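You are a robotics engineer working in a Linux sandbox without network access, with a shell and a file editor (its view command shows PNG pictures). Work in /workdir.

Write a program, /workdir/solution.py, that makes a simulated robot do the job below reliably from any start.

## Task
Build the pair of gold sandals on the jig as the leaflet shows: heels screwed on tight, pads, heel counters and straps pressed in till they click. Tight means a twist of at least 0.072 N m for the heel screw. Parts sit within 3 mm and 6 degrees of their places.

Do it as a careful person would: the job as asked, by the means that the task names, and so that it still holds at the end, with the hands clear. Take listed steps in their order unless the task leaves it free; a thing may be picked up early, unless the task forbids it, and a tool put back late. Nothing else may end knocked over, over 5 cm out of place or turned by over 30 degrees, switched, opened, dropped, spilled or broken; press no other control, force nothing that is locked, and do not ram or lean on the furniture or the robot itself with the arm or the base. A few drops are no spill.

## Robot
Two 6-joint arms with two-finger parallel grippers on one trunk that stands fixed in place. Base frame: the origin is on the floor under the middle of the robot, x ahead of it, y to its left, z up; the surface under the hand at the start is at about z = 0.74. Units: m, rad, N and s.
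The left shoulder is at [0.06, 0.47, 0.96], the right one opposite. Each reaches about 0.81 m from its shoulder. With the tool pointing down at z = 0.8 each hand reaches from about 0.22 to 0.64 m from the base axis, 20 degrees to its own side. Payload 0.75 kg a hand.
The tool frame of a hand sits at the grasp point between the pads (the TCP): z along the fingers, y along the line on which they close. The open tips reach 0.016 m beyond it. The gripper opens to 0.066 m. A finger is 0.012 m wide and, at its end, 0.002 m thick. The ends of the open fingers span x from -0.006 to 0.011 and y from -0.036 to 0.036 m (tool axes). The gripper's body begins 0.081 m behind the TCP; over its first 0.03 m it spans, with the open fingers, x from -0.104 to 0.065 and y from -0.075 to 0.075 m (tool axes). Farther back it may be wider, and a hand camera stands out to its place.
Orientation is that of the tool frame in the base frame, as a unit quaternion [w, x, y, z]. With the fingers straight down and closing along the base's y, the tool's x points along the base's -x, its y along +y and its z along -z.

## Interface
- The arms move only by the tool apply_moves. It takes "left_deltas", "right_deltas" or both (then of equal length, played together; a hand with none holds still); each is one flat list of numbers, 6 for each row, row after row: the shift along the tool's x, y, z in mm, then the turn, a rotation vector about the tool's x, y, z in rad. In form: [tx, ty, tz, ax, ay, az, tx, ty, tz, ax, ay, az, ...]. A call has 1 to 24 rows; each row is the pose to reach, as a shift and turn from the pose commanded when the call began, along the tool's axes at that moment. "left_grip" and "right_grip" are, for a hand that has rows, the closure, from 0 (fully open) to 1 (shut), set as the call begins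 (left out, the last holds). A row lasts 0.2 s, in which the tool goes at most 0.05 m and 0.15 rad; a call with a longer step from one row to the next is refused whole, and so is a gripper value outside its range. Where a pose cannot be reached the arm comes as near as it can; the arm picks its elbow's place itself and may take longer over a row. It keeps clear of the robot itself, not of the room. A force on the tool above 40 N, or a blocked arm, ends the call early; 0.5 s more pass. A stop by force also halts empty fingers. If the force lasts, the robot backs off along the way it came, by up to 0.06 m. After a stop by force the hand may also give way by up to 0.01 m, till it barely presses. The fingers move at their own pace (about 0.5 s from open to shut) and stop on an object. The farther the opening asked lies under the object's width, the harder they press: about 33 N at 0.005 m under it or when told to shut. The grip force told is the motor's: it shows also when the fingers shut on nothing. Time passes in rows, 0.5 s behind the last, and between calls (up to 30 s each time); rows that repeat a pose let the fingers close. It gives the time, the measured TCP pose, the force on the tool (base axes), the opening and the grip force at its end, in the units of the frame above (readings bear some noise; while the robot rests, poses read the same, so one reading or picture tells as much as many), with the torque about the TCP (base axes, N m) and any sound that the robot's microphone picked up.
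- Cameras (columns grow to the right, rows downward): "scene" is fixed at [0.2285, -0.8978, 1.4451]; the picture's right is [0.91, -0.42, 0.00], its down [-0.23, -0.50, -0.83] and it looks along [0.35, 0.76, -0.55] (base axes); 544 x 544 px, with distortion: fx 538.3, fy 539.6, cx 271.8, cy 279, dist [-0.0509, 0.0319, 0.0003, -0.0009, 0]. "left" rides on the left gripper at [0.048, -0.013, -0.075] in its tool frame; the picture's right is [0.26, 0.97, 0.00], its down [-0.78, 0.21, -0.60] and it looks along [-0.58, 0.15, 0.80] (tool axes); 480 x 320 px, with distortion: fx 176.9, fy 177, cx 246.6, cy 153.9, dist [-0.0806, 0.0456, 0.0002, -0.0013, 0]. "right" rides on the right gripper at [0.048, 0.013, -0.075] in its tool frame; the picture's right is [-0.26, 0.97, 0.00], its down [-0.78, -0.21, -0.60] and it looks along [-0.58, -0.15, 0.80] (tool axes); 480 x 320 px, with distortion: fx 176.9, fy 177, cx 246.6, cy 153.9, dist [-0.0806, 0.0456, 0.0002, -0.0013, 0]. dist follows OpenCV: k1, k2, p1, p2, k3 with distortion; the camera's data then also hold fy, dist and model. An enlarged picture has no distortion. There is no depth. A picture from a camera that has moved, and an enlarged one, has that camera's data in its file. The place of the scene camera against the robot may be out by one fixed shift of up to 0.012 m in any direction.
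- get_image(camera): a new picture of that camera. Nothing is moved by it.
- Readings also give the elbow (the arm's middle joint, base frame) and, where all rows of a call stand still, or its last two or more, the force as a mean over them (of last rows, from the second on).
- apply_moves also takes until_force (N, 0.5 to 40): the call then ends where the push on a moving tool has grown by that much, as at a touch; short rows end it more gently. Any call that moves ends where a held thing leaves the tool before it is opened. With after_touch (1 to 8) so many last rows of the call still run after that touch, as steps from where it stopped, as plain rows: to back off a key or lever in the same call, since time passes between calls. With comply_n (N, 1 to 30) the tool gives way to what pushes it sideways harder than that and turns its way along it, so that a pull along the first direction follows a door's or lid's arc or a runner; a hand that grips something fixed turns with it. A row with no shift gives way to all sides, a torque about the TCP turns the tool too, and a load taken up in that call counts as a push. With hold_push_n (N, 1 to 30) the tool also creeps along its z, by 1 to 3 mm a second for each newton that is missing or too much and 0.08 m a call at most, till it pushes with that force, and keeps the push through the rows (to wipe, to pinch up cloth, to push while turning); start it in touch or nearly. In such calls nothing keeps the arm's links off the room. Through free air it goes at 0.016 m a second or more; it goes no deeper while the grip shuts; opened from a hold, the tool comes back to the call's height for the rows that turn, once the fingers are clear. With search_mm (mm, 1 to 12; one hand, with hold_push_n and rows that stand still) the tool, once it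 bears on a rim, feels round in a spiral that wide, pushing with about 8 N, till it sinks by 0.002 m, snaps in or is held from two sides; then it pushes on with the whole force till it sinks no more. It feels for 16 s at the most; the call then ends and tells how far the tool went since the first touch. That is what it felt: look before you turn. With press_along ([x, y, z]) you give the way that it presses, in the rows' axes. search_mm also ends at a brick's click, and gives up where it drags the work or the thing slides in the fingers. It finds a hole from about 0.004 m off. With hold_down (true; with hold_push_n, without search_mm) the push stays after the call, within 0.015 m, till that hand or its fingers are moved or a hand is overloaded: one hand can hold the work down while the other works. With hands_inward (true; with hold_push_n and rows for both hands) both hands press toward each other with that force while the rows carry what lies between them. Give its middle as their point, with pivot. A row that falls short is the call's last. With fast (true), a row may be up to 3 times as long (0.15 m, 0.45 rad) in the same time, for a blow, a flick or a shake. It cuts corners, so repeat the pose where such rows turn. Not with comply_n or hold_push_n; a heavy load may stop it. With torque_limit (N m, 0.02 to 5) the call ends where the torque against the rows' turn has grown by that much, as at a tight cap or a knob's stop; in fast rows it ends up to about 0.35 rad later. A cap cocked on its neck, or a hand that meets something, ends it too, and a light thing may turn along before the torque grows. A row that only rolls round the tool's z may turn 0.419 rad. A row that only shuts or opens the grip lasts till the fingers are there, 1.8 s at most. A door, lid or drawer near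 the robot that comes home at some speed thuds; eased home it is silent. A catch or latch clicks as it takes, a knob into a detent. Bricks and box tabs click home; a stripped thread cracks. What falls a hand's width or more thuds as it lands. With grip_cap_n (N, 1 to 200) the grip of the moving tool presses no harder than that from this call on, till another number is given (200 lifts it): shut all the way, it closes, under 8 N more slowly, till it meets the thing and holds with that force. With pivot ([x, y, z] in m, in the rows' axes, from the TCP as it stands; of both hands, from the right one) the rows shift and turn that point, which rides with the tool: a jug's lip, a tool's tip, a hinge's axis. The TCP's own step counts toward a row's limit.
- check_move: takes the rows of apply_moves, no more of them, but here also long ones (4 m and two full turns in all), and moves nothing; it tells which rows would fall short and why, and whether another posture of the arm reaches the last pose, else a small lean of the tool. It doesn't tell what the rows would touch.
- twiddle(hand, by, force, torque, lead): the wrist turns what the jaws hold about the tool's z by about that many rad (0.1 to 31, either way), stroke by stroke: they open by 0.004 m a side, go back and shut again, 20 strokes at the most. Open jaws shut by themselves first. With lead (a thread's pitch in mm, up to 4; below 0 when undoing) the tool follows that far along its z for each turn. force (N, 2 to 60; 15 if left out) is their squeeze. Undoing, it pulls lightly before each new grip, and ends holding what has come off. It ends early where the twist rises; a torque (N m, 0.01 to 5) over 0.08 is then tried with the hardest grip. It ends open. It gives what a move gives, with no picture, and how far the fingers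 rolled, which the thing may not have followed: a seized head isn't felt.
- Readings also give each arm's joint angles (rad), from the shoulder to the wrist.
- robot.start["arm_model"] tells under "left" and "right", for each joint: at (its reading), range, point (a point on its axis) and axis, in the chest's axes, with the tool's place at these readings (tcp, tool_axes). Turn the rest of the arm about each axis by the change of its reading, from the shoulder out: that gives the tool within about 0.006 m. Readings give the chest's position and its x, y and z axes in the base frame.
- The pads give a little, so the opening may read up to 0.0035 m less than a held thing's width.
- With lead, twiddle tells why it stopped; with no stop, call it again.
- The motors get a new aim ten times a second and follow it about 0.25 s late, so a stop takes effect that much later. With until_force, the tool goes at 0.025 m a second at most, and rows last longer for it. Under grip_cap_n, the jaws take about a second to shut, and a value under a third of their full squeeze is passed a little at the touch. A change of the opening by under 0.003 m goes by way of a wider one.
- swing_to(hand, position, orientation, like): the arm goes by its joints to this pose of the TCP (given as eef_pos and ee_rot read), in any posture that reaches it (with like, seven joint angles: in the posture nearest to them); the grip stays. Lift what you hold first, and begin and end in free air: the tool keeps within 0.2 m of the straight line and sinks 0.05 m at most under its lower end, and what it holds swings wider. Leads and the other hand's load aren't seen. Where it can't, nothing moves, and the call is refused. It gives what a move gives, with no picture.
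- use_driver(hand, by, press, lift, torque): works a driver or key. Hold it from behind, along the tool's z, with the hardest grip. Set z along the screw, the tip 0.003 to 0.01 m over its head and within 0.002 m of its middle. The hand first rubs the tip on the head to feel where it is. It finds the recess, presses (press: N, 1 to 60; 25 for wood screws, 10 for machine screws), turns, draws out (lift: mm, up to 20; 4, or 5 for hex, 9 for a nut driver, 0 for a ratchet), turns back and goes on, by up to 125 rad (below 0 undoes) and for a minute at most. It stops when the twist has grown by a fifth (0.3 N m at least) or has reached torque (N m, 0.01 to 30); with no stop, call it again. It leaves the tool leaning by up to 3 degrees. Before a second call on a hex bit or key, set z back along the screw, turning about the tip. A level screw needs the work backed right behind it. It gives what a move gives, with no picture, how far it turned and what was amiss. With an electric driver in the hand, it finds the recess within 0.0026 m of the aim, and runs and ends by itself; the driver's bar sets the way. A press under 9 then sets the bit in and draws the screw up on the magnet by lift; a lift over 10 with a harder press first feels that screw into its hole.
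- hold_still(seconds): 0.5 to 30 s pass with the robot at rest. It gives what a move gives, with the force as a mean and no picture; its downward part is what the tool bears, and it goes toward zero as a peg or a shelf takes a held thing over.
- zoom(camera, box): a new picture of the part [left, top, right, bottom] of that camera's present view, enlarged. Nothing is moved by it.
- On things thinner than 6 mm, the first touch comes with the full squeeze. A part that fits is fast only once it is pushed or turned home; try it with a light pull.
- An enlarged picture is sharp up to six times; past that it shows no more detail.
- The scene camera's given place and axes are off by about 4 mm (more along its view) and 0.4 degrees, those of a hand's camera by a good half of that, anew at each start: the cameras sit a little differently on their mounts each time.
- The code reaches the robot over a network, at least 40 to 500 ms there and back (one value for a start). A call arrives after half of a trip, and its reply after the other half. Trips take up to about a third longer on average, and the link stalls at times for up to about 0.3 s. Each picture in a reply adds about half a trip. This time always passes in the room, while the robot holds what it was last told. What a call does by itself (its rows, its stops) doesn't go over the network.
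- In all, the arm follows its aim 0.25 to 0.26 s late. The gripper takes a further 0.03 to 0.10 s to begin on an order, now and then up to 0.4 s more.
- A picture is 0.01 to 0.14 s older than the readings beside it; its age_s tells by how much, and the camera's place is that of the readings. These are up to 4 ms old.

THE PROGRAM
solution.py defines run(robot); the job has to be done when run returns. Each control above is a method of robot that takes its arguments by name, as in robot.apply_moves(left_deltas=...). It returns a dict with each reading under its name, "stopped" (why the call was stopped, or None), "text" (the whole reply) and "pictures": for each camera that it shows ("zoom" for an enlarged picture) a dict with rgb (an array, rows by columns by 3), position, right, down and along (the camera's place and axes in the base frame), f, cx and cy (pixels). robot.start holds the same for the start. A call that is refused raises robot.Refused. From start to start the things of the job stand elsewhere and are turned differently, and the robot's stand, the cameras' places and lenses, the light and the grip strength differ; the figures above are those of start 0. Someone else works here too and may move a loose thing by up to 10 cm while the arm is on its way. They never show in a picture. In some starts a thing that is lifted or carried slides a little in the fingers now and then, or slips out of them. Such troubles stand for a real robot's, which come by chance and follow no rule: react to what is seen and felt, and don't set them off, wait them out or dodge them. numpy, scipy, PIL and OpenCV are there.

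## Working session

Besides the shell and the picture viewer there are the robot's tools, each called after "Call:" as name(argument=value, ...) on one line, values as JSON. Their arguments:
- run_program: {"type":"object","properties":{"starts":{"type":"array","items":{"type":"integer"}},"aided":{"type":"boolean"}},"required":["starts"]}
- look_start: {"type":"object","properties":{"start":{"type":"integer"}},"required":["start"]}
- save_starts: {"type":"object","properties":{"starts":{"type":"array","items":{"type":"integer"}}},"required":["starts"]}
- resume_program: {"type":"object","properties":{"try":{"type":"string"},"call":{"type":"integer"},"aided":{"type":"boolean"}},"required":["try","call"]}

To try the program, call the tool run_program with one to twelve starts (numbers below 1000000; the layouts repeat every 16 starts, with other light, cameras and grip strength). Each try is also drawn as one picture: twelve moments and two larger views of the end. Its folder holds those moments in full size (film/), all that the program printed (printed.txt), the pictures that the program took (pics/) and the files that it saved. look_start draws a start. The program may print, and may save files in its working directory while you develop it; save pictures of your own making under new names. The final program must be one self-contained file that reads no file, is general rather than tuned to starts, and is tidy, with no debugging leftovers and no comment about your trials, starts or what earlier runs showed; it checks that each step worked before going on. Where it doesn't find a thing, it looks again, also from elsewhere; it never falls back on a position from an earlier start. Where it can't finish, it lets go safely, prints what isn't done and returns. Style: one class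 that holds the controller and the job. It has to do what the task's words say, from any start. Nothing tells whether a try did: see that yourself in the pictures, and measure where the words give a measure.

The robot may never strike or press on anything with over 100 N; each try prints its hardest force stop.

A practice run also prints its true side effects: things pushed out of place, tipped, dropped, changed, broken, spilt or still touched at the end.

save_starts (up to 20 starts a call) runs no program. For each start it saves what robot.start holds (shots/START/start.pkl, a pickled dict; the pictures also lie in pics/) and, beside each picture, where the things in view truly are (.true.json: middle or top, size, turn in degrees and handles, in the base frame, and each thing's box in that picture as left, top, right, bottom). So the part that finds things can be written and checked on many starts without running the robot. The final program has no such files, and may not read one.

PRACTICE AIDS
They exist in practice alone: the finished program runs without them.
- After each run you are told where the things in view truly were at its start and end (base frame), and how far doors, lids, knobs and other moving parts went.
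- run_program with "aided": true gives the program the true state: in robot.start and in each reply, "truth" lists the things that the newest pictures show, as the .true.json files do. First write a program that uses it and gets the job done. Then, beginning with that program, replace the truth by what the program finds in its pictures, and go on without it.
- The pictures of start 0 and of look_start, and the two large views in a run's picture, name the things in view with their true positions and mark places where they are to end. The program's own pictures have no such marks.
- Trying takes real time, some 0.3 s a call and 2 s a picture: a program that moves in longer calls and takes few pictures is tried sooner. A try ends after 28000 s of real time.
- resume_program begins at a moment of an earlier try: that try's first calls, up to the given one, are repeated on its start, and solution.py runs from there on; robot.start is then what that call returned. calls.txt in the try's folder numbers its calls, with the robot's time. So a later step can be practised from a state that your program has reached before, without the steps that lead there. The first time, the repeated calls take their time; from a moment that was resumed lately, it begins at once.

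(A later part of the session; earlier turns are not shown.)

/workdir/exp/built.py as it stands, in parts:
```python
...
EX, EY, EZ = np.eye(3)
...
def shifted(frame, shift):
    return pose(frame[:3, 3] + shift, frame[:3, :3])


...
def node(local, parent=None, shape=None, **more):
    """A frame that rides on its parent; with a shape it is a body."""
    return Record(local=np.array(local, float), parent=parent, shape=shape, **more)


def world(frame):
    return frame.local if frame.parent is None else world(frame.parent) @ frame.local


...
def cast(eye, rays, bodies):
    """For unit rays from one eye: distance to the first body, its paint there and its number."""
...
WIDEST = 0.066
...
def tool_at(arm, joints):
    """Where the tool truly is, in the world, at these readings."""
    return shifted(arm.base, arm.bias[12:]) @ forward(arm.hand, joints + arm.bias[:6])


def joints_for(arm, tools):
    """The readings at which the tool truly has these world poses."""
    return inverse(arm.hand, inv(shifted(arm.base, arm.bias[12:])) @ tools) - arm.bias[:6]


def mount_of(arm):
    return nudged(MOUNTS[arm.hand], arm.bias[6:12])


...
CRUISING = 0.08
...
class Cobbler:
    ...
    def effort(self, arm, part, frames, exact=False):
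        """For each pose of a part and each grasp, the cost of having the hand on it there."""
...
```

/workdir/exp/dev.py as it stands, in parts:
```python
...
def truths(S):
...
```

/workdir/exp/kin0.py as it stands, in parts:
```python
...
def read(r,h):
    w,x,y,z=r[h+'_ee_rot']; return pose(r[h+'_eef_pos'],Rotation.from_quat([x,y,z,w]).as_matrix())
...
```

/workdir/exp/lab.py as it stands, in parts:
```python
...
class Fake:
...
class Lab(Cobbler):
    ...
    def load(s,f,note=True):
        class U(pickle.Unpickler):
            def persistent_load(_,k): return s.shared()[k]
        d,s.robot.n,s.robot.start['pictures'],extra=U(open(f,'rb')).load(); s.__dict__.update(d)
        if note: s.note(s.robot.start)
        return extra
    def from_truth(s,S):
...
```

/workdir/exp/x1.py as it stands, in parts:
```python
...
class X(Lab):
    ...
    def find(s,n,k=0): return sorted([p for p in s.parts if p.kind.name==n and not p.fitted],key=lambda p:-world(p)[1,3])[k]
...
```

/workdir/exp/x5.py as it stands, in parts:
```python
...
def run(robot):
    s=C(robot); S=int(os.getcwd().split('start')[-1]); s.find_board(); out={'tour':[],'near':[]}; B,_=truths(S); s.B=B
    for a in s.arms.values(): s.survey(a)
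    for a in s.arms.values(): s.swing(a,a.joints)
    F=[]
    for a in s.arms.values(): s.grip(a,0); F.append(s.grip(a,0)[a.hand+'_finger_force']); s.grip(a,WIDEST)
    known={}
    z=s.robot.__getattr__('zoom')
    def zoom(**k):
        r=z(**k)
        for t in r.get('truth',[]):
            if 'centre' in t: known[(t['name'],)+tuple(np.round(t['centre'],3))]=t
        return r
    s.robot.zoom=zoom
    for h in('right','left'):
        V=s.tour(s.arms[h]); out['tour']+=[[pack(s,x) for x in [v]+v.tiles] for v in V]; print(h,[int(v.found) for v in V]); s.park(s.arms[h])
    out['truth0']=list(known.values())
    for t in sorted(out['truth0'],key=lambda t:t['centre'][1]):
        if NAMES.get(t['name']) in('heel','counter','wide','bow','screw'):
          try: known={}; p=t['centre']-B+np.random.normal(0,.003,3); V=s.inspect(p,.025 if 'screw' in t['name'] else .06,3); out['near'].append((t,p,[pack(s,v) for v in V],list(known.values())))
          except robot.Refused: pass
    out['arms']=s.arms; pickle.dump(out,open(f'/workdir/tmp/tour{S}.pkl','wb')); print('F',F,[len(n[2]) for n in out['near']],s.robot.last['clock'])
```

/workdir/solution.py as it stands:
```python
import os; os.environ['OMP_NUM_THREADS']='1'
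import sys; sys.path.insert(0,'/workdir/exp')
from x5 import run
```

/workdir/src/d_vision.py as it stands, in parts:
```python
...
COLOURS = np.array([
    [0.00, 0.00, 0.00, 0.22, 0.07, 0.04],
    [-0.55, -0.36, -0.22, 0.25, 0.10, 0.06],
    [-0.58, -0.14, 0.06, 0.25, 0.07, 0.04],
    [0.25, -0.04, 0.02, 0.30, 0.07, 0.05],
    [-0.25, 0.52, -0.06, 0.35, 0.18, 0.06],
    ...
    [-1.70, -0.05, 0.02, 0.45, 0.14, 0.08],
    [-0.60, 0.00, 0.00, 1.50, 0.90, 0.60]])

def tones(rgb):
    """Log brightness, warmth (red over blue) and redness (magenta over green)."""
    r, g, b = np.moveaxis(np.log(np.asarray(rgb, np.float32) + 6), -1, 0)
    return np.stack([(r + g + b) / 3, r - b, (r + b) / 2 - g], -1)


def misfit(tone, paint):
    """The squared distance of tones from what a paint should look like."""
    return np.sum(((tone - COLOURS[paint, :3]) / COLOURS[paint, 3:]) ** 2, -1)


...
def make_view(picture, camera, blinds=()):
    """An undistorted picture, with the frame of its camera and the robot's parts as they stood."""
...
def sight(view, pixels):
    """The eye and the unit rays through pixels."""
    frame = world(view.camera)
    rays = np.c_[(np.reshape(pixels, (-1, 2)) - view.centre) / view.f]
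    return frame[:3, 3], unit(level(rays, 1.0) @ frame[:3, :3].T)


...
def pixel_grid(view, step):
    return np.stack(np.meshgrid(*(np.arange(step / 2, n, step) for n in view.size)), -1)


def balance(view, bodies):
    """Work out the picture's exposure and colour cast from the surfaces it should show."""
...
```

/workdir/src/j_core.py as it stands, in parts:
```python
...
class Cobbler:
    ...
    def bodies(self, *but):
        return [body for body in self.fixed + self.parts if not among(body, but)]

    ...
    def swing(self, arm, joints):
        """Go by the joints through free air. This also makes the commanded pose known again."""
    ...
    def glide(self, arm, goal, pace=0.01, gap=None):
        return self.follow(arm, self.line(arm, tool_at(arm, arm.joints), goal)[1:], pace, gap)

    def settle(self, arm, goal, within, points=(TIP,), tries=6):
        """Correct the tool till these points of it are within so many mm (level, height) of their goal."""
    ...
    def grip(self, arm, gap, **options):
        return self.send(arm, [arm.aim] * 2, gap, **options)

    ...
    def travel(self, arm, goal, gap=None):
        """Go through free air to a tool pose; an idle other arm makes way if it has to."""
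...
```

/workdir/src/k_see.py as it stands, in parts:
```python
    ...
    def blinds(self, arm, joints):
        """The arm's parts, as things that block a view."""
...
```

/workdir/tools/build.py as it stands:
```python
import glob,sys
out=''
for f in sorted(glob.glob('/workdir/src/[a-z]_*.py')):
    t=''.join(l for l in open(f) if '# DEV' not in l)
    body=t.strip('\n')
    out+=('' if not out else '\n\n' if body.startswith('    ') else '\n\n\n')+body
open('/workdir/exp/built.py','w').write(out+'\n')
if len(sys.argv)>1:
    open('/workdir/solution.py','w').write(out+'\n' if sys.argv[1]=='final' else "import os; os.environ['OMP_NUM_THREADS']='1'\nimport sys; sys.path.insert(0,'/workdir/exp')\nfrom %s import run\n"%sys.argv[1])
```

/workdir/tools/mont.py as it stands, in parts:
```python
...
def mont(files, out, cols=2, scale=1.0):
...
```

Call:
run_program(starts=[16,17,18,19,20,21,22,23,24,25,26,27], aided=true)

```text
start 16: the program ran to its end; ended at 236 s after 189 calls; force stops 0; side effects: none; picture: runs/031_start16/film.png
truly, at the start (base frame, m): block heel middle [0.626, 0.349, 0.774], turned 47.0 degrees; left sandal sole middle [0.505, 0.12, 0.775], turned -90.0 degrees; block heel middle [0.478, 0.409, 0.765], turned 120.0 degrees; right sandal sole middle [0.505, -0.24, 0.775], turned -90.0 degrees; heel pad middle [0.365, 0.225, 0.761], turned -90.0 degrees; heel counter middle [0.384, 0.288, 0.77], turned 166.0 degrees; wide strap middle [0.571, 0.42, 0.764], turned 160.0 degrees; bow strap middle [0.667, 0.193, 0.753], turned -148.0 degrees; heel pad middle [0.365, -0.345, 0.761], turned -90.0 degrees; heel counter middle [0.326, -0.271, 0.769], turned 138.0 degrees; wide strap middle [0.589, -0.323, 0.773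], turned -94.0 degrees; bow strap middle [0.74, -0.474, 0.747], turned 43.0 degrees; sandal kit board middle [0.49, -0.06, 0.767], turned -90.0 degrees; sandal jig middle [0.505, -0.06, 0.756], turned -90.0 degrees
truly, at the end (base frame, m): block heel middle [0.626, 0.349, 0.774], turned 47.0 degrees; left sandal sole middle [0.505, 0.12, 0.775], turned -90.0 degrees; block heel middle [0.478, 0.409, 0.765], turned 120.0 degrees; right sandal sole middle [0.505, -0.24, 0.775], turned -90.0 degrees; heel pad middle [0.365, 0.225, 0.761], turned -90.0 degrees; heel counter middle [0.384, 0.288, 0.77], turned 166.0 degrees; wide strap middle [0.571, 0.42, 0.764], turned 160.0 degrees; bow strap middle [0.667, 0.193, 0.753], turned -148.0 degrees; heel screw middle [0.642, 0.45, 0.749], turned 99.0 degrees; heel pad middle [0.365, -0.345, 0.761], turned -90.0 degrees; heel counter middle [0.326, -0.271, 0.769], turned 138.0 degrees; wide strap middle [0.589, -0.323, 0.773], turned -94.0 degrees; bow strap middle [0.74, -0.474, 0.747], turned 43.0 degrees; red heater lead middle [0.64, 0.52, 0.743]; white probe lead middle [0.64, 0.619, 0.743]; red heater plug middle [0.744, 0.496, 0.747], turned -90.0 degrees
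right [397, 568, 589, 560, 422, 555, 299, 102, 262]
left [456, 583, 552, 816, 399, 304, 177, 33, 103]
F [25.4, 25.4] [3, 3, 3, 3, 3, 3, 3, 3, 3, 3] 236.1

start 17: the program ran to its end; ended at 249 s after 191 calls; force stops 0; side effects: none; picture: runs/031_start17/film.png
truly, at the start (base frame, m): block heel middle [0.718, 0.352, 0.765], turned -102.0 degrees; left sandal sole middle [0.455, 0.17, 0.775], turned -90.0 degrees; block heel middle [0.685, 0.257, 0.765], turned -169.0 degrees; right sandal sole middle [0.455, -0.19, 0.775], turned -90.0 degrees; heel pad middle [0.315, 0.275, 0.761], turned -90.0 degrees; heel counter middle [0.565, 0.297, 0.774], turned -74.0 degrees; wide strap middle [0.323, 0.336, 0.773], turned 129.0 degrees; bow strap middle [0.284, 0.167, 0.756], turned -65.0 degrees; heel screw middle [0.275, 0.043, 0.758], turned -159.0 degrees; heel pad middle [0.315, -0.295, 0.761], turned -90.0 degrees; heel counter middle [0.416, -0.273, 0.774], turned -114.0 degrees; wide strap middle [0.48, -0.295, 0.775], turned -90.0 degrees; bow strap middle [0.536, -0.327, 0.77], turned -168.0 degrees; sandal jig middle [0.455, -0.01, 0.756], turned -90.0 degrees; sandal kit board middle [0.44, -0.01, 0.767], turned -90.0 degrees; cross screwdriver middle [0.44, -0.388, 0.764], turned 0.0 degrees
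truly, at the end (base frame, m): block heel middle [0.718, 0.352, 0.765], turned -102.0 degrees; left sandal sole middle [0.455, 0.17, 0.775], turned -90.0 degrees; block heel middle [0.685, 0.257, 0.765], turned -169.0 degrees; right sandal sole middle [0.455, -0.19, 0.775], turned -90.0 degrees; heel pad middle [0.315, 0.275, 0.761], turned -90.0 degrees; heel counter middle [0.565, 0.297, 0.774], turned -74.0 degrees; wide strap middle [0.323, 0.336, 0.773], turned 129.0 degrees; bow strap middle [0.284, 0.167, 0.756], turned -65.0 degrees; heel screw middle [0.275, 0.043, 0.758], turned -159.0 degrees; heel pad middle [0.315, -0.295, 0.761], turned -90.0 degrees; heel counter middle [0.416, -0.273, 0.774], turned -114.0 degrees; wide strap middle [0.48, -0.295, 0.775], turned -90.0 degrees; bow strap middle [0.536, -0.327, 0.77], turned -168.0 degrees; cross screwdriver middle [0.44, -0.388, 0.764], turned 0.0 degrees; sandal jig middle [0.455, -0.01, 0.756], turned -90.0 degrees; sandal kit board middle [0.44, -0.01, 0.767], turned -90.0 degrees
right [380, 565, 619, 552, 461, 458, 229, 223, 634]
left [442, 586, 569, 529, 470, 474, 270, 264, 566]
F [14.5, 14.3] [3, 3, 3, 3, 3, 3, 3, 3, 3, 3] 248.7

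start 18: the program ran to its end; ended at 291 s after 190 calls; force stops 0; side effects: none; picture: runs/031_start18/film.png
truly, at the start (base frame, m): block heel middle [0.519, 0.273, 0.774], turned 74.0 degrees; left sandal sole middle [0.455, 0.12, 0.775], turned -90.0 degrees; block heel middle [0.675, 0.286, 0.765], turned 104.0 degrees; right sandal sole middle [0.455, -0.24, 0.775], turned -90.0 degrees; heel pad middle [0.315, 0.225, 0.761], turned -90.0 degrees; heel counter middle [0.443, 0.275, 0.77], turned -120.0 degrees; wide strap middle [0.6, 0.401, 0.764], turned -121.0 degrees; bow strap middle [0.402, 0.372, 0.758], turned 65.0 degrees; heel screw middle [0.607, 0.208, 0.758], turned -5.0 degrees; heel pad middle [0.315, -0.345, 0.761], turned -90.0 degrees; heel counter middle [0.678, -0.392, 0.76], turned 83.0 degrees; wide strap middle [0.424, -0.34, 0.773], turned 106.0 degrees; bow strap middle [0.56, -0.324, 0.769], turned -15.0 degrees; sandal jig middle [0.455, -0.06, 0.756], turned -90.0 degrees; sandal kit board middle [0.44, -0.06, 0.767], turned -90.0 degrees; cross screwdriver middle [0.44, -0.438, 0.764], turned 0.0 degrees
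truly, at the end (base frame, m): block heel middle [0.519, 0.273, 0.774], turned 74.0 degrees; left sandal sole middle [0.455, 0.12, 0.775], turned -90.0 degrees; block heel middle [0.675, 0.286, 0.765], turned 104.0 degrees; right sandal sole middle [0.455, -0.24, 0.775], turned -90.0 degrees; heel screw middle [0.381, 0.46, 0.749], turned 172.0 degrees; heel pad middle [0.315, 0.225, 0.761], turned -90.0 degrees; heel counter middle [0.443, 0.275, 0.77], turned -120.0 degrees; wide strap middle [0.6, 0.401, 0.764], turned -121.0 degrees; bow strap middle [0.402, 0.372, 0.758], turned 65.0 degrees; heel screw middle [0.607, 0.208, 0.758], turned -5.0 degrees; heel pad middle [0.315, -0.345, 0.761], turned -90.0 degrees; heel counter middle [0.678, -0.392, 0.76], turned 83.0 degrees; wide strap middle [0.424, -0.34, 0.773], turned 106.0 degrees; bow strap middle [0.56, -0.324, 0.769], turned -15.0 degrees; cross screwdriver middle [0.44, -0.438, 0.764], turned 0.0 degrees; red heater lead middle [0.59, 0.52, 0.743]
right [385, 566, 591, 561, 434, 550, 284, 101, 258]
left [453, 586, 579, 823, 354, 291, 162, 45, 132]
F [25.7, 25.7] [3, 3, 3, 3, 3, 3, 3, 3, 3, 3] 290.8

start 19: the program ran to its end; ended at 262 s after 187 calls; force stops 0; side effects: none; picture: runs/031_start19/film.png
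truly, at the start (base frame, m): block heel middle [0.638, 0.436, 0.765], turned 118.0 degrees; left sandal sole middle [0.505, 0.12, 0.775], turned -90.0 degrees; block heel middle [0.557, 0.451, 0.765], turned -5.0 degrees; right sandal sole middle [0.505, -0.24, 0.775], turned -90.0 degrees; heel screw middle [0.523, 0.402, 0.749], turned 12.0 degrees; heel pad middle [0.365, 0.225, 0.761], turned -90.0 degrees; heel counter middle [0.393, 0.298, 0.77], turned -127.0 degrees; wide strap middle [0.61, 0.198, 0.773], turned 159.0 degrees; bow strap middle [0.319, 0.159, 0.755], turned 141.0 degrees; heel screw middle [0.571, 0.358, 0.758], turned -36.0 degrees; heel pad middle [0.365, -0.345, 0.761], turned -90.0 degrees; heel counter middle [0.333, -0.254, 0.77], turned -169.0 degrees; wide strap middle [0.702, -0.372, 0.764], turned 139.0 degrees; bow strap middle [0.625, -0.322, 0.769], turned 92.0 degrees; sandal kit board middle [0.49, -0.06, 0.767], turned -90.0 degrees; sandal jig middle [0.505, -0.06, 0.756], turned -90.0 degrees
truly, at the end (base frame, m): block heel middle [0.638, 0.436, 0.765], turned 118.0 degrees; left sandal sole middle [0.505, 0.12, 0.775], turned -90.0 degrees; block heel middle [0.557, 0.451, 0.765], turned -5.0 degrees; right sandal sole middle [0.505, -0.24, 0.775], turned -90.0 degrees; heel screw middle [0.523, 0.402, 0.749], turned 12.0 degrees; heel pad middle [0.365, 0.225, 0.761], turned -90.0 degrees; heel counter middle [0.393, 0.298, 0.77], turned -127.0 degrees; wide strap middle [0.61, 0.198, 0.773], turned 159.0 degrees; bow strap middle [0.319, 0.159, 0.755], turned 141.0 degrees; heel screw middle [0.571, 0.358, 0.758], turned -36.0 degrees; heel pad middle [0.365, -0.345, 0.761], turned -90.0 degrees; heel counter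 middle [0.333, -0.254, 0.77], turned -169.0 degrees; wide strap middle [0.702, -0.372, 0.764], turned 139.0 degrees; bow strap middle [0.625, -0.322, 0.769], turned 92.0 degrees; red heater lead middle [0.64, 0.52, 0.743]; cross screwdriver middle [0.49, -0.438, 0.764], turned 0.0 degrees
right [400, 564, 598, 554, 491, 566, 338, 92, 263]
left [443, 571, 567, 663, 391, 361, 228, 88, 175]
F [20.0, 20.1] [3, 3, 3, 3, 3, 3, 3, 3, 3, 3] 261.2

start 20: the program ran to its end; ended at 246 s after 188 calls; force stops 0; side effects: none; picture: runs/031_start20/film.png
truly, at the start (base frame, m): block heel middle [0.509, 0.355, 0.765], turned -74.0 degrees; left sandal sole middle [0.455, 0.07, 0.775], turned -90.0 degrees; block heel middle [0.523, 0.173, 0.774], turned -39.0 degrees; right sandal sole middle [0.455, -0.29, 0.775], turned -90.0 degrees; heel screw middle [0.296, 0.021, 0.758], turned -4.0 degrees; heel pad middle [0.315, 0.175, 0.761], turned -90.0 degrees; heel counter middle [0.33, 0.336, 0.764], turned 120.0 degrees; wide strap middle [0.661, 0.195, 0.764], turned -150.0 degrees; bow strap middle [0.289, 0.117, 0.769], turned -107.0 degrees; heel screw middle [0.567, 0.371, 0.749], turned 107.0 degrees; heel pad middle [0.315, -0.395, 0.761], turned -90.0 degrees; heel counter middle [0.385, -0.416, 0.775], turned 123.0 degrees; wide strap middle [0.599, -0.472, 0.773], turned -91.0 degrees; bow strap middle [0.521, -0.418, 0.769], turned -96.0 degrees; sandal jig middle [0.455, -0.11, 0.756], turned -90.0 degrees; sandal kit board middle [0.44, -0.11, 0.767], turned -90.0 degrees
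truly, at the end (base frame, m): block heel middle [0.509, 0.355, 0.765], turned -74.0 degrees; left sandal sole middle [0.455, 0.07, 0.775], turned -90.0 degrees; block heel middle [0.523, 0.173, 0.774], turned -39.0 degrees; right sandal sole middle [0.455, -0.29, 0.775], turned -90.0 degrees; heel screw middle [0.296, 0.021, 0.758], turned -4.0 degrees; heel pad middle [0.315, 0.175, 0.761], turned -90.0 degrees; heel counter middle [0.33, 0.336, 0.764], turned 120.0 degrees; wide strap middle [0.661, 0.195, 0.764], turned -150.0 degrees; bow strap middle [0.289, 0.117, 0.769], turned -107.0 degrees; heel screw middle [0.567, 0.371, 0.749], turned 107.0 degrees; heel pad middle [0.315, -0.395, 0.761], turned -90.0 degrees; heel counter middle [0.385, -0.416, 0.775], turned 123.0 degrees; wide strap middle [0.599, -0.472, 0.773], turned -91.0 degrees; bow strap middle [0.521, -0.418, 0.769], turned -96.0 degrees; red heater lead middle [0.59, 0.47, 0.743]; cross screwdriver middle [0.44, -0.488, 0.764], turned 0.0 degrees
right [399, 566, 616, 553, 480, 487, 247, 209, 432]
left [434, 573, 564, 771, 410, 307, 154, 46, 138]
F [25.6, 25.1] [3, 3, 3, 3, 3, 3, 3, 3, 3, 3] 246.1

start 21: the program ran to its end; ended at 247 s after 189 calls; force stops 0; side effects: none; picture: runs/031_start21/film.png
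truly, at the start (base frame, m): block heel middle [0.635, 0.361, 0.765], turned 98.0 degrees; left sandal sole middle [0.555, 0.07, 0.775], turned -90.0 degrees; block heel middle [0.431, 0.237, 0.774], turned -65.0 degrees; right sandal sole middle [0.555, -0.29, 0.775], turned -90.0 degrees; heel pad middle [0.415, 0.175, 0.761], turned -90.0 degrees; heel counter middle [0.687, 0.162, 0.77], turned -90.0 degrees; wide strap middle [0.759, 0.269, 0.764], turned -158.0 degrees; bow strap middle [0.448, 0.332, 0.76], turned 29.0 degrees; heel pad middle [0.415, -0.395, 0.761], turned -90.0 degrees; heel counter middle [0.768, -0.39, 0.76], turned 62.0 degrees; wide strap middle [0.547, -0.407, 0.773], turned 64.0 degrees; bow strap middle [0.66, -0.395, 0.771], turned -90.0 degrees; sandal jig middle [0.555, -0.11, 0.756], turned -90.0 degrees; sandal kit board middle [0.54, -0.11, 0.767], turned -90.0 degrees; cross screwdriver middle [0.54, -0.488, 0.764], turned 0.0 degrees
truly, at the end (base frame, m): block heel middle [0.635, 0.361, 0.765], turned 98.0 degrees; left sandal sole middle [0.555, 0.07, 0.775], turned -90.0 degrees; block heel middle [0.431, 0.237, 0.774], turned -65.0 degrees; right sandal sole middle [0.555, -0.29, 0.775], turned -90.0 degrees; heel screw middle [0.609, 0.296, 0.758], turned -1.0 degrees; heel pad middle [0.415, 0.175, 0.761], turned -90.0 degrees; heel counter middle [0.687, 0.162, 0.77], turned -90.0 degrees; wide strap middle [0.759, 0.269, 0.764], turned -158.0 degrees; bow strap middle [0.448, 0.332, 0.76], turned 29.0 degrees; heel screw middle [0.578, 0.288, 0.758], turned -132.0 degrees; heel pad middle [0.415, -0.395, 0.761], turned -90.0 degrees; heel counter middle [0.768, -0.39, 0.76], turned 62.0 degrees; wide strap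 middle [0.547, -0.407, 0.773], turned 64.0 degrees; bow strap middle [0.66, -0.395, 0.771], turned -90.0 degrees; cross screwdriver middle [0.54, -0.488, 0.764], turned 0.0 degrees; red heater lead middle [0.69, 0.47, 0.743]
right [382, 675, 613, 561, 427, 559, 310, 127, 233]
left [537, 567, 630, 732, 379, 283, 139, 86, 317]
F [26.0, 24.8] [3, 3, 3, 3, 3, 3, 3, 3, 3, 3] 246.4

start 22: the program ran to its end; ended at 246 s after 185 calls; force stops 0; side effects: none; picture: runs/031_start22/film.png
truly, at the start (base frame, m): block heel middle [0.339, 0.504, 0.765], turned -179.0 degrees; left sandal sole middle [0.405, 0.22, 0.775], turned -90.0 degrees; block heel middle [0.483, 0.546, 0.765], turned -64.0 degrees; right sandal sole middle [0.405, -0.14, 0.775], turned -90.0 degrees; heel pad middle [0.265, 0.325, 0.761], turned -90.0 degrees; heel counter middle [0.565, 0.545, 0.76], turned -173.0 degrees; wide strap middle [0.362, 0.415, 0.773], turned 53.0 degrees; bow strap middle [0.51, 0.379, 0.769], turned 127.0 degrees; heel screw middle [0.395, 0.349, 0.758], turned 162.0 degrees; heel pad middle [0.265, -0.245, 0.761], turned -90.0 degrees; heel counter middle [0.582, -0.271, 0.761], turned 153.0 degrees; wide strap middle [0.445, -0.257, 0.773], turned 158.0 degrees; bow strap middle [0.347, -0.296, 0.769], turned -178.0 degrees; sandal jig middle [0.405, 0.04, 0.756], turned -90.0 degrees; sandal kit board middle [0.39, 0.04, 0.767], turned -90.0 degrees; sandal leaflet middle [0.708, 0.114, 0.873], turned -79.0 degrees
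truly, at the end (base frame, m): block heel middle [0.339, 0.504, 0.765], turned -179.0 degrees; left sandal sole middle [0.405, 0.22, 0.775], turned -90.0 degrees; block heel middle [0.483, 0.546, 0.765], turned -64.0 degrees; right sandal sole middle [0.405, -0.14, 0.775], turned -90.0 degrees; heel pad middle [0.265, 0.325, 0.761], turned -90.0 degrees; heel counter middle [0.565, 0.545, 0.76], turned -173.0 degrees; wide strap middle [0.362, 0.415, 0.773], turned 53.0 degrees; bow strap middle [0.51, 0.379, 0.769], turned 127.0 degrees; heel pad middle [0.265, -0.245, 0.761], turned -90.0 degrees; heel counter middle [0.582, -0.271, 0.761], turned 153.0 degrees; wide strap middle [0.445, -0.257, 0.773], turned 158.0 degrees; bow strap middle [0.347, -0.296, 0.769], turned -178.0 degrees; cross screwdriver middle [0.39, -0.338, 0.764], turned 0.0 degrees; red heater lead middle [0.54, 0.62, 0.743]; red heater plug middle [0.644, 0.596, 0.747], turned -90.0 degrees; red heater plug middle [0.644, 0.644, 0.747], turned -90.0 degrees
right [388, 696, 473, 691, 376, 293, 125, 48, 186]
left [505, 514, 420, 534, 454, 506, 281, 215, 396]
F [19.5, 16.6] [3, 3, 3, 3, 3, 3, 3, 3, 3, 3] 246.1

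start 23: the program did not end by itself; ended at 141 s after 139 calls; force stops 0; side effects: none; picture: runs/031_start23/film.png
truly, at the start (base frame, m): block heel middle [0.716, 0.207, 0.765], turned -155.0 degrees; left sandal sole middle [0.455, 0.07, 0.775], turned -90.0 degrees; block heel middle [0.394, 0.42, 0.765], turned 56.0 degrees; right sandal sole middle [0.455, -0.29, 0.775], turned -90.0 degrees; heel pad middle [0.315, 0.175, 0.761], turned -90.0 degrees; heel counter middle [0.648, 0.164, 0.761], turned -109.0 degrees; wide strap middle [0.327, 0.292, 0.773], turned -157.0 degrees; bow strap middle [0.346, 0.233, 0.769], turned 157.0 degrees; heel screw middle [0.533, 0.414, 0.749], turned -156.0 degrees; heel pad middle [0.315, -0.395, 0.761], turned -90.0 degrees; heel counter middle [0.293, -0.317, 0.77], turned 88.0 degrees; wide strap middle [0.635, -0.441, 0.751], turned -103.0 degrees; bow strap middle [0.488, -0.417, 0.77], turned 57.0 degrees; sandal jig middle [0.455, -0.11, 0.756], turned -90.0 degrees; sandal kit board middle [0.44, -0.11, 0.767], turned -90.0 degrees
truly, at the end (base frame, m): block heel middle [0.716, 0.207, 0.765], turned -155.0 degrees; left sandal sole middle [0.455, 0.07, 0.775], turned -90.0 degrees; block heel middle [0.394, 0.42, 0.765], turned 56.0 degrees; right sandal sole middle [0.455, -0.29, 0.775], turned -90.0 degrees; heel pad middle [0.315, 0.175, 0.761], turned -90.0 degrees; heel counter middle [0.648, 0.164, 0.761], turned -109.0 degrees; wide strap middle [0.327, 0.292, 0.773], turned -157.0 degrees; bow strap middle [0.346, 0.233, 0.769], turned 157.0 degrees; heel pad middle [0.315, -0.395, 0.761], turned -90.0 degrees; heel counter middle [0.293, -0.317, 0.77],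 turned 88.0 degrees; wide strap middle [0.635, -0.441, 0.751], turned -103.0 degrees; bow strap middle [0.488, -0.417, 0.77], turned 57.0 degrees; cross screwdriver middle [0.44, -0.488, 0.764], turned 0.0 degrees; sandal kit board middle [0.44, -0.11, 0.767], turned -90.0 degrees; sandal jig middle [0.455, -0.11, 0.756], turned -90.0 degrees
right [397, 571, 599, 540, 502, 472, 234, 238, 470]
left [451, 569, 553, 785, 415, 296, 174, 46, 98]

start 24: the program ran to its end; ended at 255 s after 190 calls; force stops 0; side effects: none; picture: runs/031_start24/film.png
truly, at the start (base frame, m): block heel middle [0.509, 0.329, 0.774], turned 80.0 degrees; left sandal sole middle [0.505, 0.12, 0.775], turned -90.0 degrees; block heel middle [0.715, 0.194, 0.761], turned 141.0 degrees; right sandal sole middle [0.505, -0.24, 0.775], turned -90.0 degrees; heel screw middle [0.296, 0.099, 0.749], turned -47.0 degrees; heel pad middle [0.365, 0.225, 0.761], turned -90.0 degrees; heel counter middle [0.55, 0.212, 0.774], turned -36.0 degrees; wide strap middle [0.698, 0.352, 0.748], turned -126.0 degrees; bow strap middle [0.412, 0.336, 0.769], turned 49.0 degrees; heel screw middle [0.472, 0.385, 0.749], turned -125.0 degrees; heel pad middle [0.365, -0.345, 0.761], turned -90.0 degrees; heel counter middle [0.334, -0.429, 0.77], turned -113.0 degrees; wide strap middle [0.549, -0.366, 0.774], turned 5.0 degrees; bow strap middle [0.661, -0.451, 0.753], turned -178.0 degrees; sandal jig middle [0.505, -0.06, 0.756], turned -90.0 degrees; sandal kit board middle [0.49, -0.06, 0.767], turned -90.0 degrees
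truly, at the end (base frame, m): block heel middle [0.509, 0.329, 0.774], turned 80.0 degrees; left sandal sole middle [0.505, 0.12, 0.775], turned -90.0 degrees; block heel middle [0.715, 0.194, 0.761], turned 141.0 degrees; right sandal sole middle [0.505, -0.24, 0.775], turned -90.0 degrees; heel screw middle [0.296, 0.099, 0.749], turned -47.0 degrees; heel pad middle [0.365, 0.225, 0.761], turned -90.0 degrees; heel counter middle [0.55, 0.212, 0.774], turned -36.0 degrees; wide strap middle [0.698, 0.352, 0.748], turned -126.0 degrees; bow strap middle [0.412, 0.336, 0.769], turned 49.0 degrees; heel screw middle [0.472, 0.385, 0.749], turned -125.0 degrees; heel pad middle [0.365, -0.345, 0.761], turned -90.0 degrees; heel counter middle [0.334, -0.429, 0.77], turned -113.0 degrees; wide strap middle [0.549, -0.366, 0.774], turned 5.0 degrees; bow strap middle [0.661, -0.451, 0.753], turned -178.0 degrees; cross screwdriver middle [0.49, -0.438, 0.764], turned 0.0 degrees; sandal jig middle [0.505, -0.06, 0.756], turned -90.0 degrees
right [358, 570, 598, 568, 429, 545, 305, 86, 227]
left [441, 584, 559, 656, 367, 325, 191, 80, 131]
F [25.7, 23.3] [3, 3, 3, 3, 3, 3, 3, 3, 3, 3] 254.4

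start 25: the program ran to its end; ended at 316 s after 187 calls; force stops 0; side effects: none; picture: runs/031_start25/film.png
truly, at the start (base frame, m): block heel middle [0.59, 0.418, 0.76], turned 179.0 degrees; left sandal sole middle [0.455, 0.12, 0.775], turned -90.0 degrees; block heel middle [0.682, 0.217, 0.765], turned 72.0 degrees; right sandal sole middle [0.455, -0.24, 0.775], turned -90.0 degrees; heel screw middle [0.3, 0.156, 0.758], turned 115.0 degrees; heel pad middle [0.315, 0.225, 0.761], turned -90.0 degrees; heel counter middle [0.36, 0.44, 0.76], turned -147.0 degrees; wide strap middle [0.538, 0.21, 0.76], turned -61.0 degrees; bow strap middle [0.531, 0.401, 0.76], turned 86.0 degrees; heel screw middle [0.282, 0.326, 0.758], turned 28.0 degrees; heel pad middle [0.315, -0.345, 0.761], turned -90.0 degrees; heel counter middle [0.583, -0.418, 0.77], turned -94.0 degrees; wide strap middle [0.48, -0.345, 0.775], turned -90.0 degrees; bow strap middle [0.609, -0.365, 0.753], turned 11.0 degrees; sandal jig middle [0.455, -0.06, 0.756], turned -90.0 degrees; sandal kit board middle [0.44, -0.06, 0.767], turned -90.0 degrees
truly, at the end (base frame, m): block heel middle [0.59, 0.418, 0.76], turned 179.0 degrees; left sandal sole middle [0.455, 0.12, 0.775], turned -90.0 degrees; block heel middle [0.682, 0.217, 0.765], turned 72.0 degrees; right sandal sole middle [0.455, -0.24, 0.775], turned -90.0 degrees; heel pad middle [0.315, 0.225, 0.761], turned -90.0 degrees; heel counter middle [0.36, 0.44, 0.76], turned -147.0 degrees; wide strap middle [0.538, 0.21, 0.76], turned -61.0 degrees; bow strap middle [0.531, 0.401, 0.76], turned 86.0 degrees; heel screw middle [0.282, 0.326, 0.758], turned 28.0 degrees; heel pad middle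 [0.315, -0.345, 0.761], turned -90.0 degrees; heel counter middle [0.583, -0.418, 0.77], turned -94.0 degrees; wide strap middle [0.48, -0.345, 0.775], turned -90.0 degrees; bow strap middle [0.609, -0.365, 0.753], turned 11.0 degrees; cross screwdriver middle [0.44, -0.438, 0.764], turned 0.0 degrees; sandal jig middle [0.455, -0.06, 0.756], turned -90.0 degrees; sandal kit board middle [0.44, -0.06, 0.767], turned -90.0 degrees
right [376, 555, 626, 545, 420, 519, 304, 130, 427]
left [436, 547, 544, 778, 413, 278, 165, 44, 126]
F [21.2, 22.0] [3, 3, 3, 3, 3, 3, 3, 3, 3, 3] 315.6

start 26: the program ran to its end; ended at 264 s after 186 calls; force stops 0; side effects: none; picture: runs/031_start26/film.png
truly, at the start (base frame, m): block heel middle [0.637, 0.227, 0.765], turned -137.0 degrees; left sandal sole middle [0.405, 0.12, 0.775], turned -90.0 degrees; block heel middle [0.438, 0.407, 0.765], turned -25.0 degrees; right sandal sole middle [0.405, -0.24, 0.775], turned -90.0 degrees; heel screw middle [0.298, 0.355, 0.758], turned -122.0 degrees; heel pad middle [0.265, 0.225, 0.761], turned -90.0 degrees; heel counter middle [0.343, 0.388, 0.76], turned 41.0 degrees; wide strap middle [0.548, 0.352, 0.753], turned 93.0 degrees; bow strap middle [0.592, 0.323, 0.747], turned 93.0 degrees; heel screw middle [0.383, 0.242, 0.758], turned -37.0 degrees; heel pad middle [0.265, -0.345, 0.761], turned -90.0 degrees; heel counter middle [0.34, -0.345, 0.775], turned -90.0 degrees; wide strap middle [0.429, -0.372, 0.773], turned -158.0 degrees; bow strap middle [0.621, -0.421, 0.747], turned 47.0 degrees; sandal jig middle [0.405, -0.06, 0.756], turned -90.0 degrees; sandal kit board middle [0.39, -0.06, 0.767], turned -90.0 degrees
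truly, at the end (base frame, m): block heel middle [0.637, 0.227, 0.765], turned -137.0 degrees; left sandal sole middle [0.405, 0.12, 0.775], turned -90.0 degrees; block heel middle [0.438, 0.407, 0.765], turned -25.0 degrees; right sandal sole middle [0.405, -0.24, 0.775], turned -90.0 degrees; heel screw middle [0.298, 0.355, 0.758], turned -122.0 degrees; heel pad middle [0.265, 0.225, 0.761], turned -90.0 degrees; heel counter middle [0.343, 0.388, 0.76], turned 41.0 degrees; wide strap middle [0.548, 0.352, 0.753], turned 93.0 degrees; bow strap middle [0.592, 0.323, 0.747], turned 93.0 degrees; heel screw middle [0.383, 0.242, 0.758], turned -37.0 degrees; heel pad middle [0.265, -0.345, 0.761], turned -90.0 degrees; heel counter middle [0.34, -0.345, 0.775], turned -90.0 degrees; wide strap middle [0.429, -0.372, 0.773], turned -158.0 degrees; bow strap middle [0.621, -0.421, 0.747], turned 47.0 degrees; cross screwdriver middle [0.39, -0.438, 0.764], turned 0.0 degrees; red heater lead middle [0.54, 0.52, 0.743]
right [459, 486, 506, 569, 424, 483, 225, 247, 613]
left [536, 556, 488, 696, 409, 367, 225, 53, 199]
F [19.7, 19.3] [3, 3, 3, 3, 3, 3, 3, 3, 3, 3] 264.1

start 27: the program ran to its end; ended at 233 s after 189 calls; force stops 0; side effects: none; picture: runs/031_start27/film.png
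truly, at the start (base frame, m): block heel middle [0.412, 0.444, 0.765], turned -4.0 degrees; left sandal sole middle [0.505, 0.12, 0.775], turned -90.0 degrees; block heel middle [0.718, 0.243, 0.761], turned 45.0 degrees; right sandal sole middle [0.505, -0.24, 0.775], turned -90.0 degrees; heel screw middle [0.409, 0.181, 0.758], turned -120.0 degrees; heel pad middle [0.365, 0.225, 0.761], turned -90.0 degrees; heel counter middle [0.388, 0.314, 0.77], turned -60.0 degrees; wide strap middle [0.651, 0.401, 0.764], turned -80.0 degrees; bow strap middle [0.322, 0.266, 0.755], turned 91.0 degrees; heel screw middle [0.302, 0.113, 0.749], turned -92.0 degrees; heel pad middle [0.365, -0.345, 0.761], turned -90.0 degrees; heel counter middle [0.464, -0.352, 0.775], turned -86.0 degrees; wide strap middle [0.627, -0.338, 0.773], turned -79.0 degrees; bow strap middle [0.694, -0.35, 0.76], turned -54.0 degrees; sandal kit board middle [0.49, -0.06, 0.767], turned -90.0 degrees; sandal jig middle [0.505, -0.06, 0.756], turned -90.0 degrees
truly, at the end (base frame, m): block heel middle [0.412, 0.444, 0.765], turned -4.0 degrees; left sandal sole middle [0.505, 0.12, 0.775], turned -90.0 degrees; block heel middle [0.718, 0.243, 0.761], turned 45.0 degrees; right sandal sole middle [0.505, -0.24, 0.775], turned -90.0 degrees; heel pad middle [0.365, 0.225, 0.761], turned -90.0 degrees; heel counter middle [0.388, 0.314, 0.77], turned -60.0 degrees; wide strap middle [0.651, 0.401, 0.764], turned -80.0 degrees; bow strap middle [0.322, 0.266, 0.755], turned 91.0 degrees; heel pad middle [0.365, -0.345, 0.761], turned -90.0 degrees; heel counter middle [0.464, -0.352, 0.775], turned -86.0 degrees; wide strap middle [0.627, -0.338, 0.773], turned -79.0 degrees; bow strap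 middle [0.694, -0.35, 0.76], turned -54.0 degrees; cross screwdriver middle [0.49, -0.438, 0.764], turned 0.0 degrees; sandal jig middle [0.505, -0.06, 0.756], turned -90.0 degrees; sandal kit board middle [0.49, -0.06, 0.767], turned -90.0 degrees; sandal leaflet middle [0.796, -0.077, 0.873], turned -83.0 degrees
right [369, 578, 597, 559, 421, 547, 297, 102, 247]
left [435, 555, 522, 787, 392, 291, 173, 47, 85]
F [23.3, 24.3] [3, 3, 3, 3, 3, 3, 3, 3, 3, 3] 233.2
```

```bash
ls /workdir/runs/031*/refused.pkl; du -sh /workdir/tmp
```

```text
276M	/workdir/tmpls: cannot access '/workdir/runs/031*/refused.pkl': No such file or directory
```

```bash
cd /workdir; dmesg 2>/dev/null | grep -i -E "killed|oom" | tail -2 | cut -c1-200
cat > exp/x6.py <<'E'
from x1 import *
def run(robot):
    s=X(robot); S=int(os.getcwd().split('start')[-1]); s.from_truth(S); o=pickle.load(open(f'/workdir/tmp/tour{S}.pkl','rb'))
    for h,a in s.arms.items(): b=o['arms'][h]; a.base,a.bias,a.slack=b.base,b.bias,b.slack; s.swing(a,a.joints)
    for h,a in s.arms.items():
        f=lambda r:(r[h+'_finger_force'],round(a.gap*1e3,1))
        print(h,'nothing',[f(s.grip(a,0)) for k in range(4)]); s.grip(a,WIDEST)
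        p=s.find('pad',int(h=='right')); g=p.kind.grasps; i=np.argmin(s.effort(a,p,world(p)[None],True)[0]+.1*abs(joints_for(a,world(p)@g.tools)[:,5])); T=world(p)@g.tools[i]
        s.travel(a,shifted(T,EZ*.05),g.openings[i]); s.glide(a,T,.005); s.settle(a,T,(1,1)); print('pad',[f(s.grip(a,0)) for k in range(3)]); s.grip(a,.045); s.glide(a,shifted(T,EZ*.08))
E
python tools/build.py x6
```

```text
(no output)
```

Call:
run_program(starts=[17,22], aided=true)

```text
start 17: the program ran to its end; ended at 45 s after 28 calls; force stops 0; side effects: none; picture: runs/032_start17/film.png
truly, at the start (base frame, m): block heel middle [0.718, 0.352, 0.765], turned -102.0 degrees; left sandal sole middle [0.455, 0.17, 0.775], turned -90.0 degrees; block heel middle [0.685, 0.257, 0.765], turned -169.0 degrees; right sandal sole middle [0.455, -0.19, 0.775], turned -90.0 degrees; heel pad middle [0.315, 0.275, 0.761], turned -90.0 degrees; heel counter middle [0.565, 0.297, 0.774], turned -74.0 degrees; wide strap middle [0.323, 0.336, 0.773], turned 129.0 degrees; bow strap middle [0.284, 0.167, 0.756], turned -65.0 degrees; heel screw middle [0.275, 0.043, 0.758], turned -159.0 degrees; heel pad middle [0.315, -0.295, 0.761], turned -90.0 degrees; heel counter middle [0.416, -0.273, 0.774], turned -114.0 degrees; wide strap middle [0.48, -0.295, 0.775], turned -90.0 degrees; bow strap middle [0.536, -0.327, 0.77], turned -168.0 degrees; sandal jig middle [0.455, -0.01, 0.756], turned -90.0 degrees; sandal kit board middle [0.44, -0.01, 0.767], turned -90.0 degrees; cross screwdriver middle [0.44, -0.388, 0.764], turned 0.0 degrees
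truly, at the end (base frame, m): block heel middle [0.718, 0.352, 0.765], turned -102.0 degrees; left sandal sole middle [0.455, 0.17, 0.775], turned -90.0 degrees; block heel middle [0.685, 0.257, 0.765], turned -169.0 degrees; right sandal sole middle [0.455, -0.19, 0.775], turned -90.0 degrees; heel pad middle [0.316, 0.275, 0.761], turned -90.0 degrees; heel counter middle [0.565, 0.297, 0.774], turned -74.0 degrees; wide strap middle [0.323, 0.336, 0.773], turned 128.0 degrees; bow strap middle [0.284, 0.167, 0.756], turned -65.0 degrees; heel screw middle [0.275, 0.043, 0.758], turned -159.0 degrees; heel pad middle [0.314, -0.294, 0.761], turned -90.0 degrees; heel counter middle [0.416, -0.273, 0.774], turned -114.0 degrees; wide strap middle [0.48, -0.295, 0.775], turned -90.0 degrees; bow strap middle [0.536, -0.327, 0.77], turned -168.0 degrees; cross screwdriver middle [0.44, -0.388, 0.764], turned 0.0 degrees; sandal kit board middle [0.44, -0.01, 0.767], turned -90.0 degrees; sandal jig middle [0.455, -0.01, 0.756], turned -90.0 degrees
left nothing [(14.6, 0.0), (14.0, 0.0), (14.6, 0.0), (14.1, 0.0)]
pad [(20.2, 27.9), (19.7, 27.9), (20.3, 27.9)]
right nothing [(15.9, 0.0), (15.9, 0.0), (15.6, 0.0), (16.3, 0.0)]
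pad [(20.0, 28.0), (20.1, 28.0), (19.7, 28.0)]

start 22: the program ran to its end; ended at 47 s after 28 calls; force stops 0; side effects: none; picture: runs/032_start22/film.png
truly, at the start (base frame, m): block heel middle [0.339, 0.504, 0.765], turned -179.0 degrees; left sandal sole middle [0.405, 0.22, 0.775], turned -90.0 degrees; block heel middle [0.483, 0.546, 0.765], turned -64.0 degrees; right sandal sole middle [0.405, -0.14, 0.775], turned -90.0 degrees; heel pad middle [0.265, 0.325, 0.761], turned -90.0 degrees; heel counter middle [0.565, 0.545, 0.76], turned -173.0 degrees; wide strap middle [0.362, 0.415, 0.773], turned 53.0 degrees; bow strap middle [0.51, 0.379, 0.769], turned 127.0 degrees; heel screw middle [0.395, 0.349, 0.758], turned 162.0 degrees; heel pad middle [0.265, -0.245, 0.761], turned -90.0 degrees; heel counter middle [0.582, -0.271, 0.761], turned 153.0 degrees; wide strap middle [0.445, -0.257, 0.773], turned 158.0 degrees; bow strap middle [0.347, -0.296, 0.769], turned -178.0 degrees; sandal jig middle [0.405, 0.04, 0.756], turned -90.0 degrees; sandal kit board middle [0.39, 0.04, 0.767], turned -90.0 degrees; sandal leaflet middle [0.708, 0.114, 0.873], turned -79.0 degrees
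truly, at the end (base frame, m): block heel middle [0.339, 0.504, 0.765], turned -179.0 degrees; left sandal sole middle [0.405, 0.22, 0.775], turned -90.0 degrees; block heel middle [0.483, 0.546, 0.765], turned -64.0 degrees; right sandal sole middle [0.405, -0.14, 0.775], turned -90.0 degrees; heel pad middle [0.265, 0.324, 0.761], turned -91.0 degrees; heel counter middle [0.565, 0.545, 0.76], turned -173.0 degrees; wide strap middle [0.362, 0.415, 0.773], turned 53.0 degrees; bow strap middle [0.51, 0.379, 0.769], turned 127.0 degrees; heel pad middle [0.266, -0.247, 0.761], turned -89.0 degrees; heel counter middle [0.582, -0.271, 0.761], turned 153.0 degrees; wide strap middle [0.445, -0.257, 0.773], turned 158.0 degrees; bow strap middle [0.347, -0.296, 0.769], turned -178.0 degrees; cross screwdriver middle [0.39, -0.338, 0.764], turned 0.0 degrees; sandal kit board middle [0.39, 0.04, 0.767], turned -90.0 degrees; sandal jig middle [0.405, 0.04, 0.756], turned -90.0 degrees; red heater lead middle [0.54, 0.62, 0.743]
left nothing [(19.0, 0.0), (19.2, 0.0), (19.0, 0.0), (19.4, 0.0)]
pad [(24.1, 28.0), (24.0, 28.0), (24.3, 28.0)]
right nothing [(18.8, 0.0), (19.6, 0.0), (18.6, 0.0), (19.2, 0.0)]
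pad [(24.1, 27.9), (24.3, 27.9), (23.8, 27.9)]
```

```bash
cd /workdir
cat > src/g_find.py <<'E'
from d_vision import *  # DEV
from f_plan import *  # DEV


# ---------------------------------------------------------------- finding loose parts

def surprise(view, bodies):
    """How unlike the known things each pixel looks (0..1), with their distance and paint there."""
    pixels = pixel_grid(view, 4) - 0.5
    depth, paint, _ = (v.reshape(pixels.shape[:2]) for v in cast(*sight(view, pixels), bodies + view.blinds))
    size = tuple(view.size)
    tone = tones(view.smooth) - view.white.astype(np.float32)
    small = cv2.resize(tone, paint.shape[::-1], interpolation=cv2.INTER_AREA)
    least = np.full(tone.shape[:2], 99, np.float32)
    for kind in np.unique(paint):
        here = paint == kind
        if kind in (TABLE, MAT, JIG):
            plain = (here & (misfit(small, kind) < 9)).astype(np.float32)[..., None]
            sums = cv2.GaussianBlur(np.dstack([small * plain, plain]), (0, 0), 5)
            usual = (sums[..., :3] + 0.01 * COLOURS[kind, :3]) / (sums[..., 3:] + 0.01)
            light, warmth, redness = cv2.split(tone - cv2.resize(usual, size))
            wrong = (np.maximum(light / 0.07, -light / 0.13) ** 2 + (warmth / 0.05) ** 2 + (redness / 0.04) ** 2)
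        else:
            wrong = misfit(tone, kind) * 0.7
        near = cv2.resize(cv2.dilate(here.astype(np.uint8), None), size, interpolation=cv2.INTER_NEAREST)
        np.minimum(least, wrong, out=least, where=near > 0)
    return Record(view=view, odd=least ** 2 / (least ** 2 + 81), tone=tone,
                  depth=cv2.resize(cv2.erode(np.minimum(depth, 9).astype(np.float32), None), size,
                                   interpolation=cv2.INTER_NEAREST),
                  plain=cv2.resize(cv2.erode(np.isin(paint, (TABLE, MAT, JIG)).astype(np.float32), None), size))
E
python - <<'E'
p='/workdir/src/d_vision.py'; t=open(p).read()
t=t.replace("    [-0.60, 0.00, 0.00, 1.50, 0.90, 0.60]])","    [-0.60, 0.00, 0.00, 1.50, 0.90, 0.60]], np.float32)")
t=t.replace("    return np.sum(((tone - COLOURS[paint, :3]) / COLOURS[paint, 3:]) ** 2, -1)","    return ((tone - COLOURS[paint, :3]) / COLOURS[paint, 3:]) ** 2 @ np.ones(3, np.float32)")
open(p,'w').write(t)
E
python tools/build.py; cd exp; cat > off.py <<'E'
from x1 import *
s=X(Fake(0)); P0=list(s.parts)
def load(S):
    o=pickle.load(open(f'/workdir/tmp/tour{S}.pkl','rb')); s.arms=o['arms']; s.B=truths(S)[0]; s.parts=list(P0); return o
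def unpack(d):
    a=s.arms[d['hand']]
    for h,(q,g) in d['arms'].items(): s.arms[h].joints,s.arms[h].gap=q,g
    v=make_view(dict(rgb=cv2.imdecode(d['png'],1),f=d['f'],cx=d['centre'][0]+.5,cy=d['centre'][1]+.5),node(tool_at(a,a.joints)@mount_of(a)),[b for x in s.arms.values() for b in s.blinds(x,x.joints)]); balance(v,s.bodies()); return v
E
cat > u.py <<'E'
from off import *
o=load(27); ims=[]; print([t for t in o['truth0'] if 'leaf' in t['name']])
for d in [o['tour'][k][j] for k,j in((9,1),(10,2),(13,1),(14,2),(16,1),(17,2))]+[o['near'][k][2][1] for k in(3,4,6)]:
    v=unpack(d); t=time.time(); r=surprise(v,s.bodies(s.fixed[4])); print('%.2f'%(time.time()-t),end=' ')
    ims+=[v.rgb[...,::-1],np.dstack([r.odd*255,r.odd*255,np.maximum(r.odd*255,(1-r.plain)*90)]).astype(np.uint8)]
mont(ims,'/workdir/tmp/a.png',6,.55)
E
python u.py
```

```text
[{'name': 'sandal leaflet', 'centre': [0.796, -0.077, 0.873], 'size': [0.42, 0.193, 0.265], 'yaw': -83.0, 'tilt': 0, 'foot_top_z': [0.74, 1.005]}]
0.07 0.02 0.03 0.02 0.01 0.02 0.03 0.04 0.02 
```

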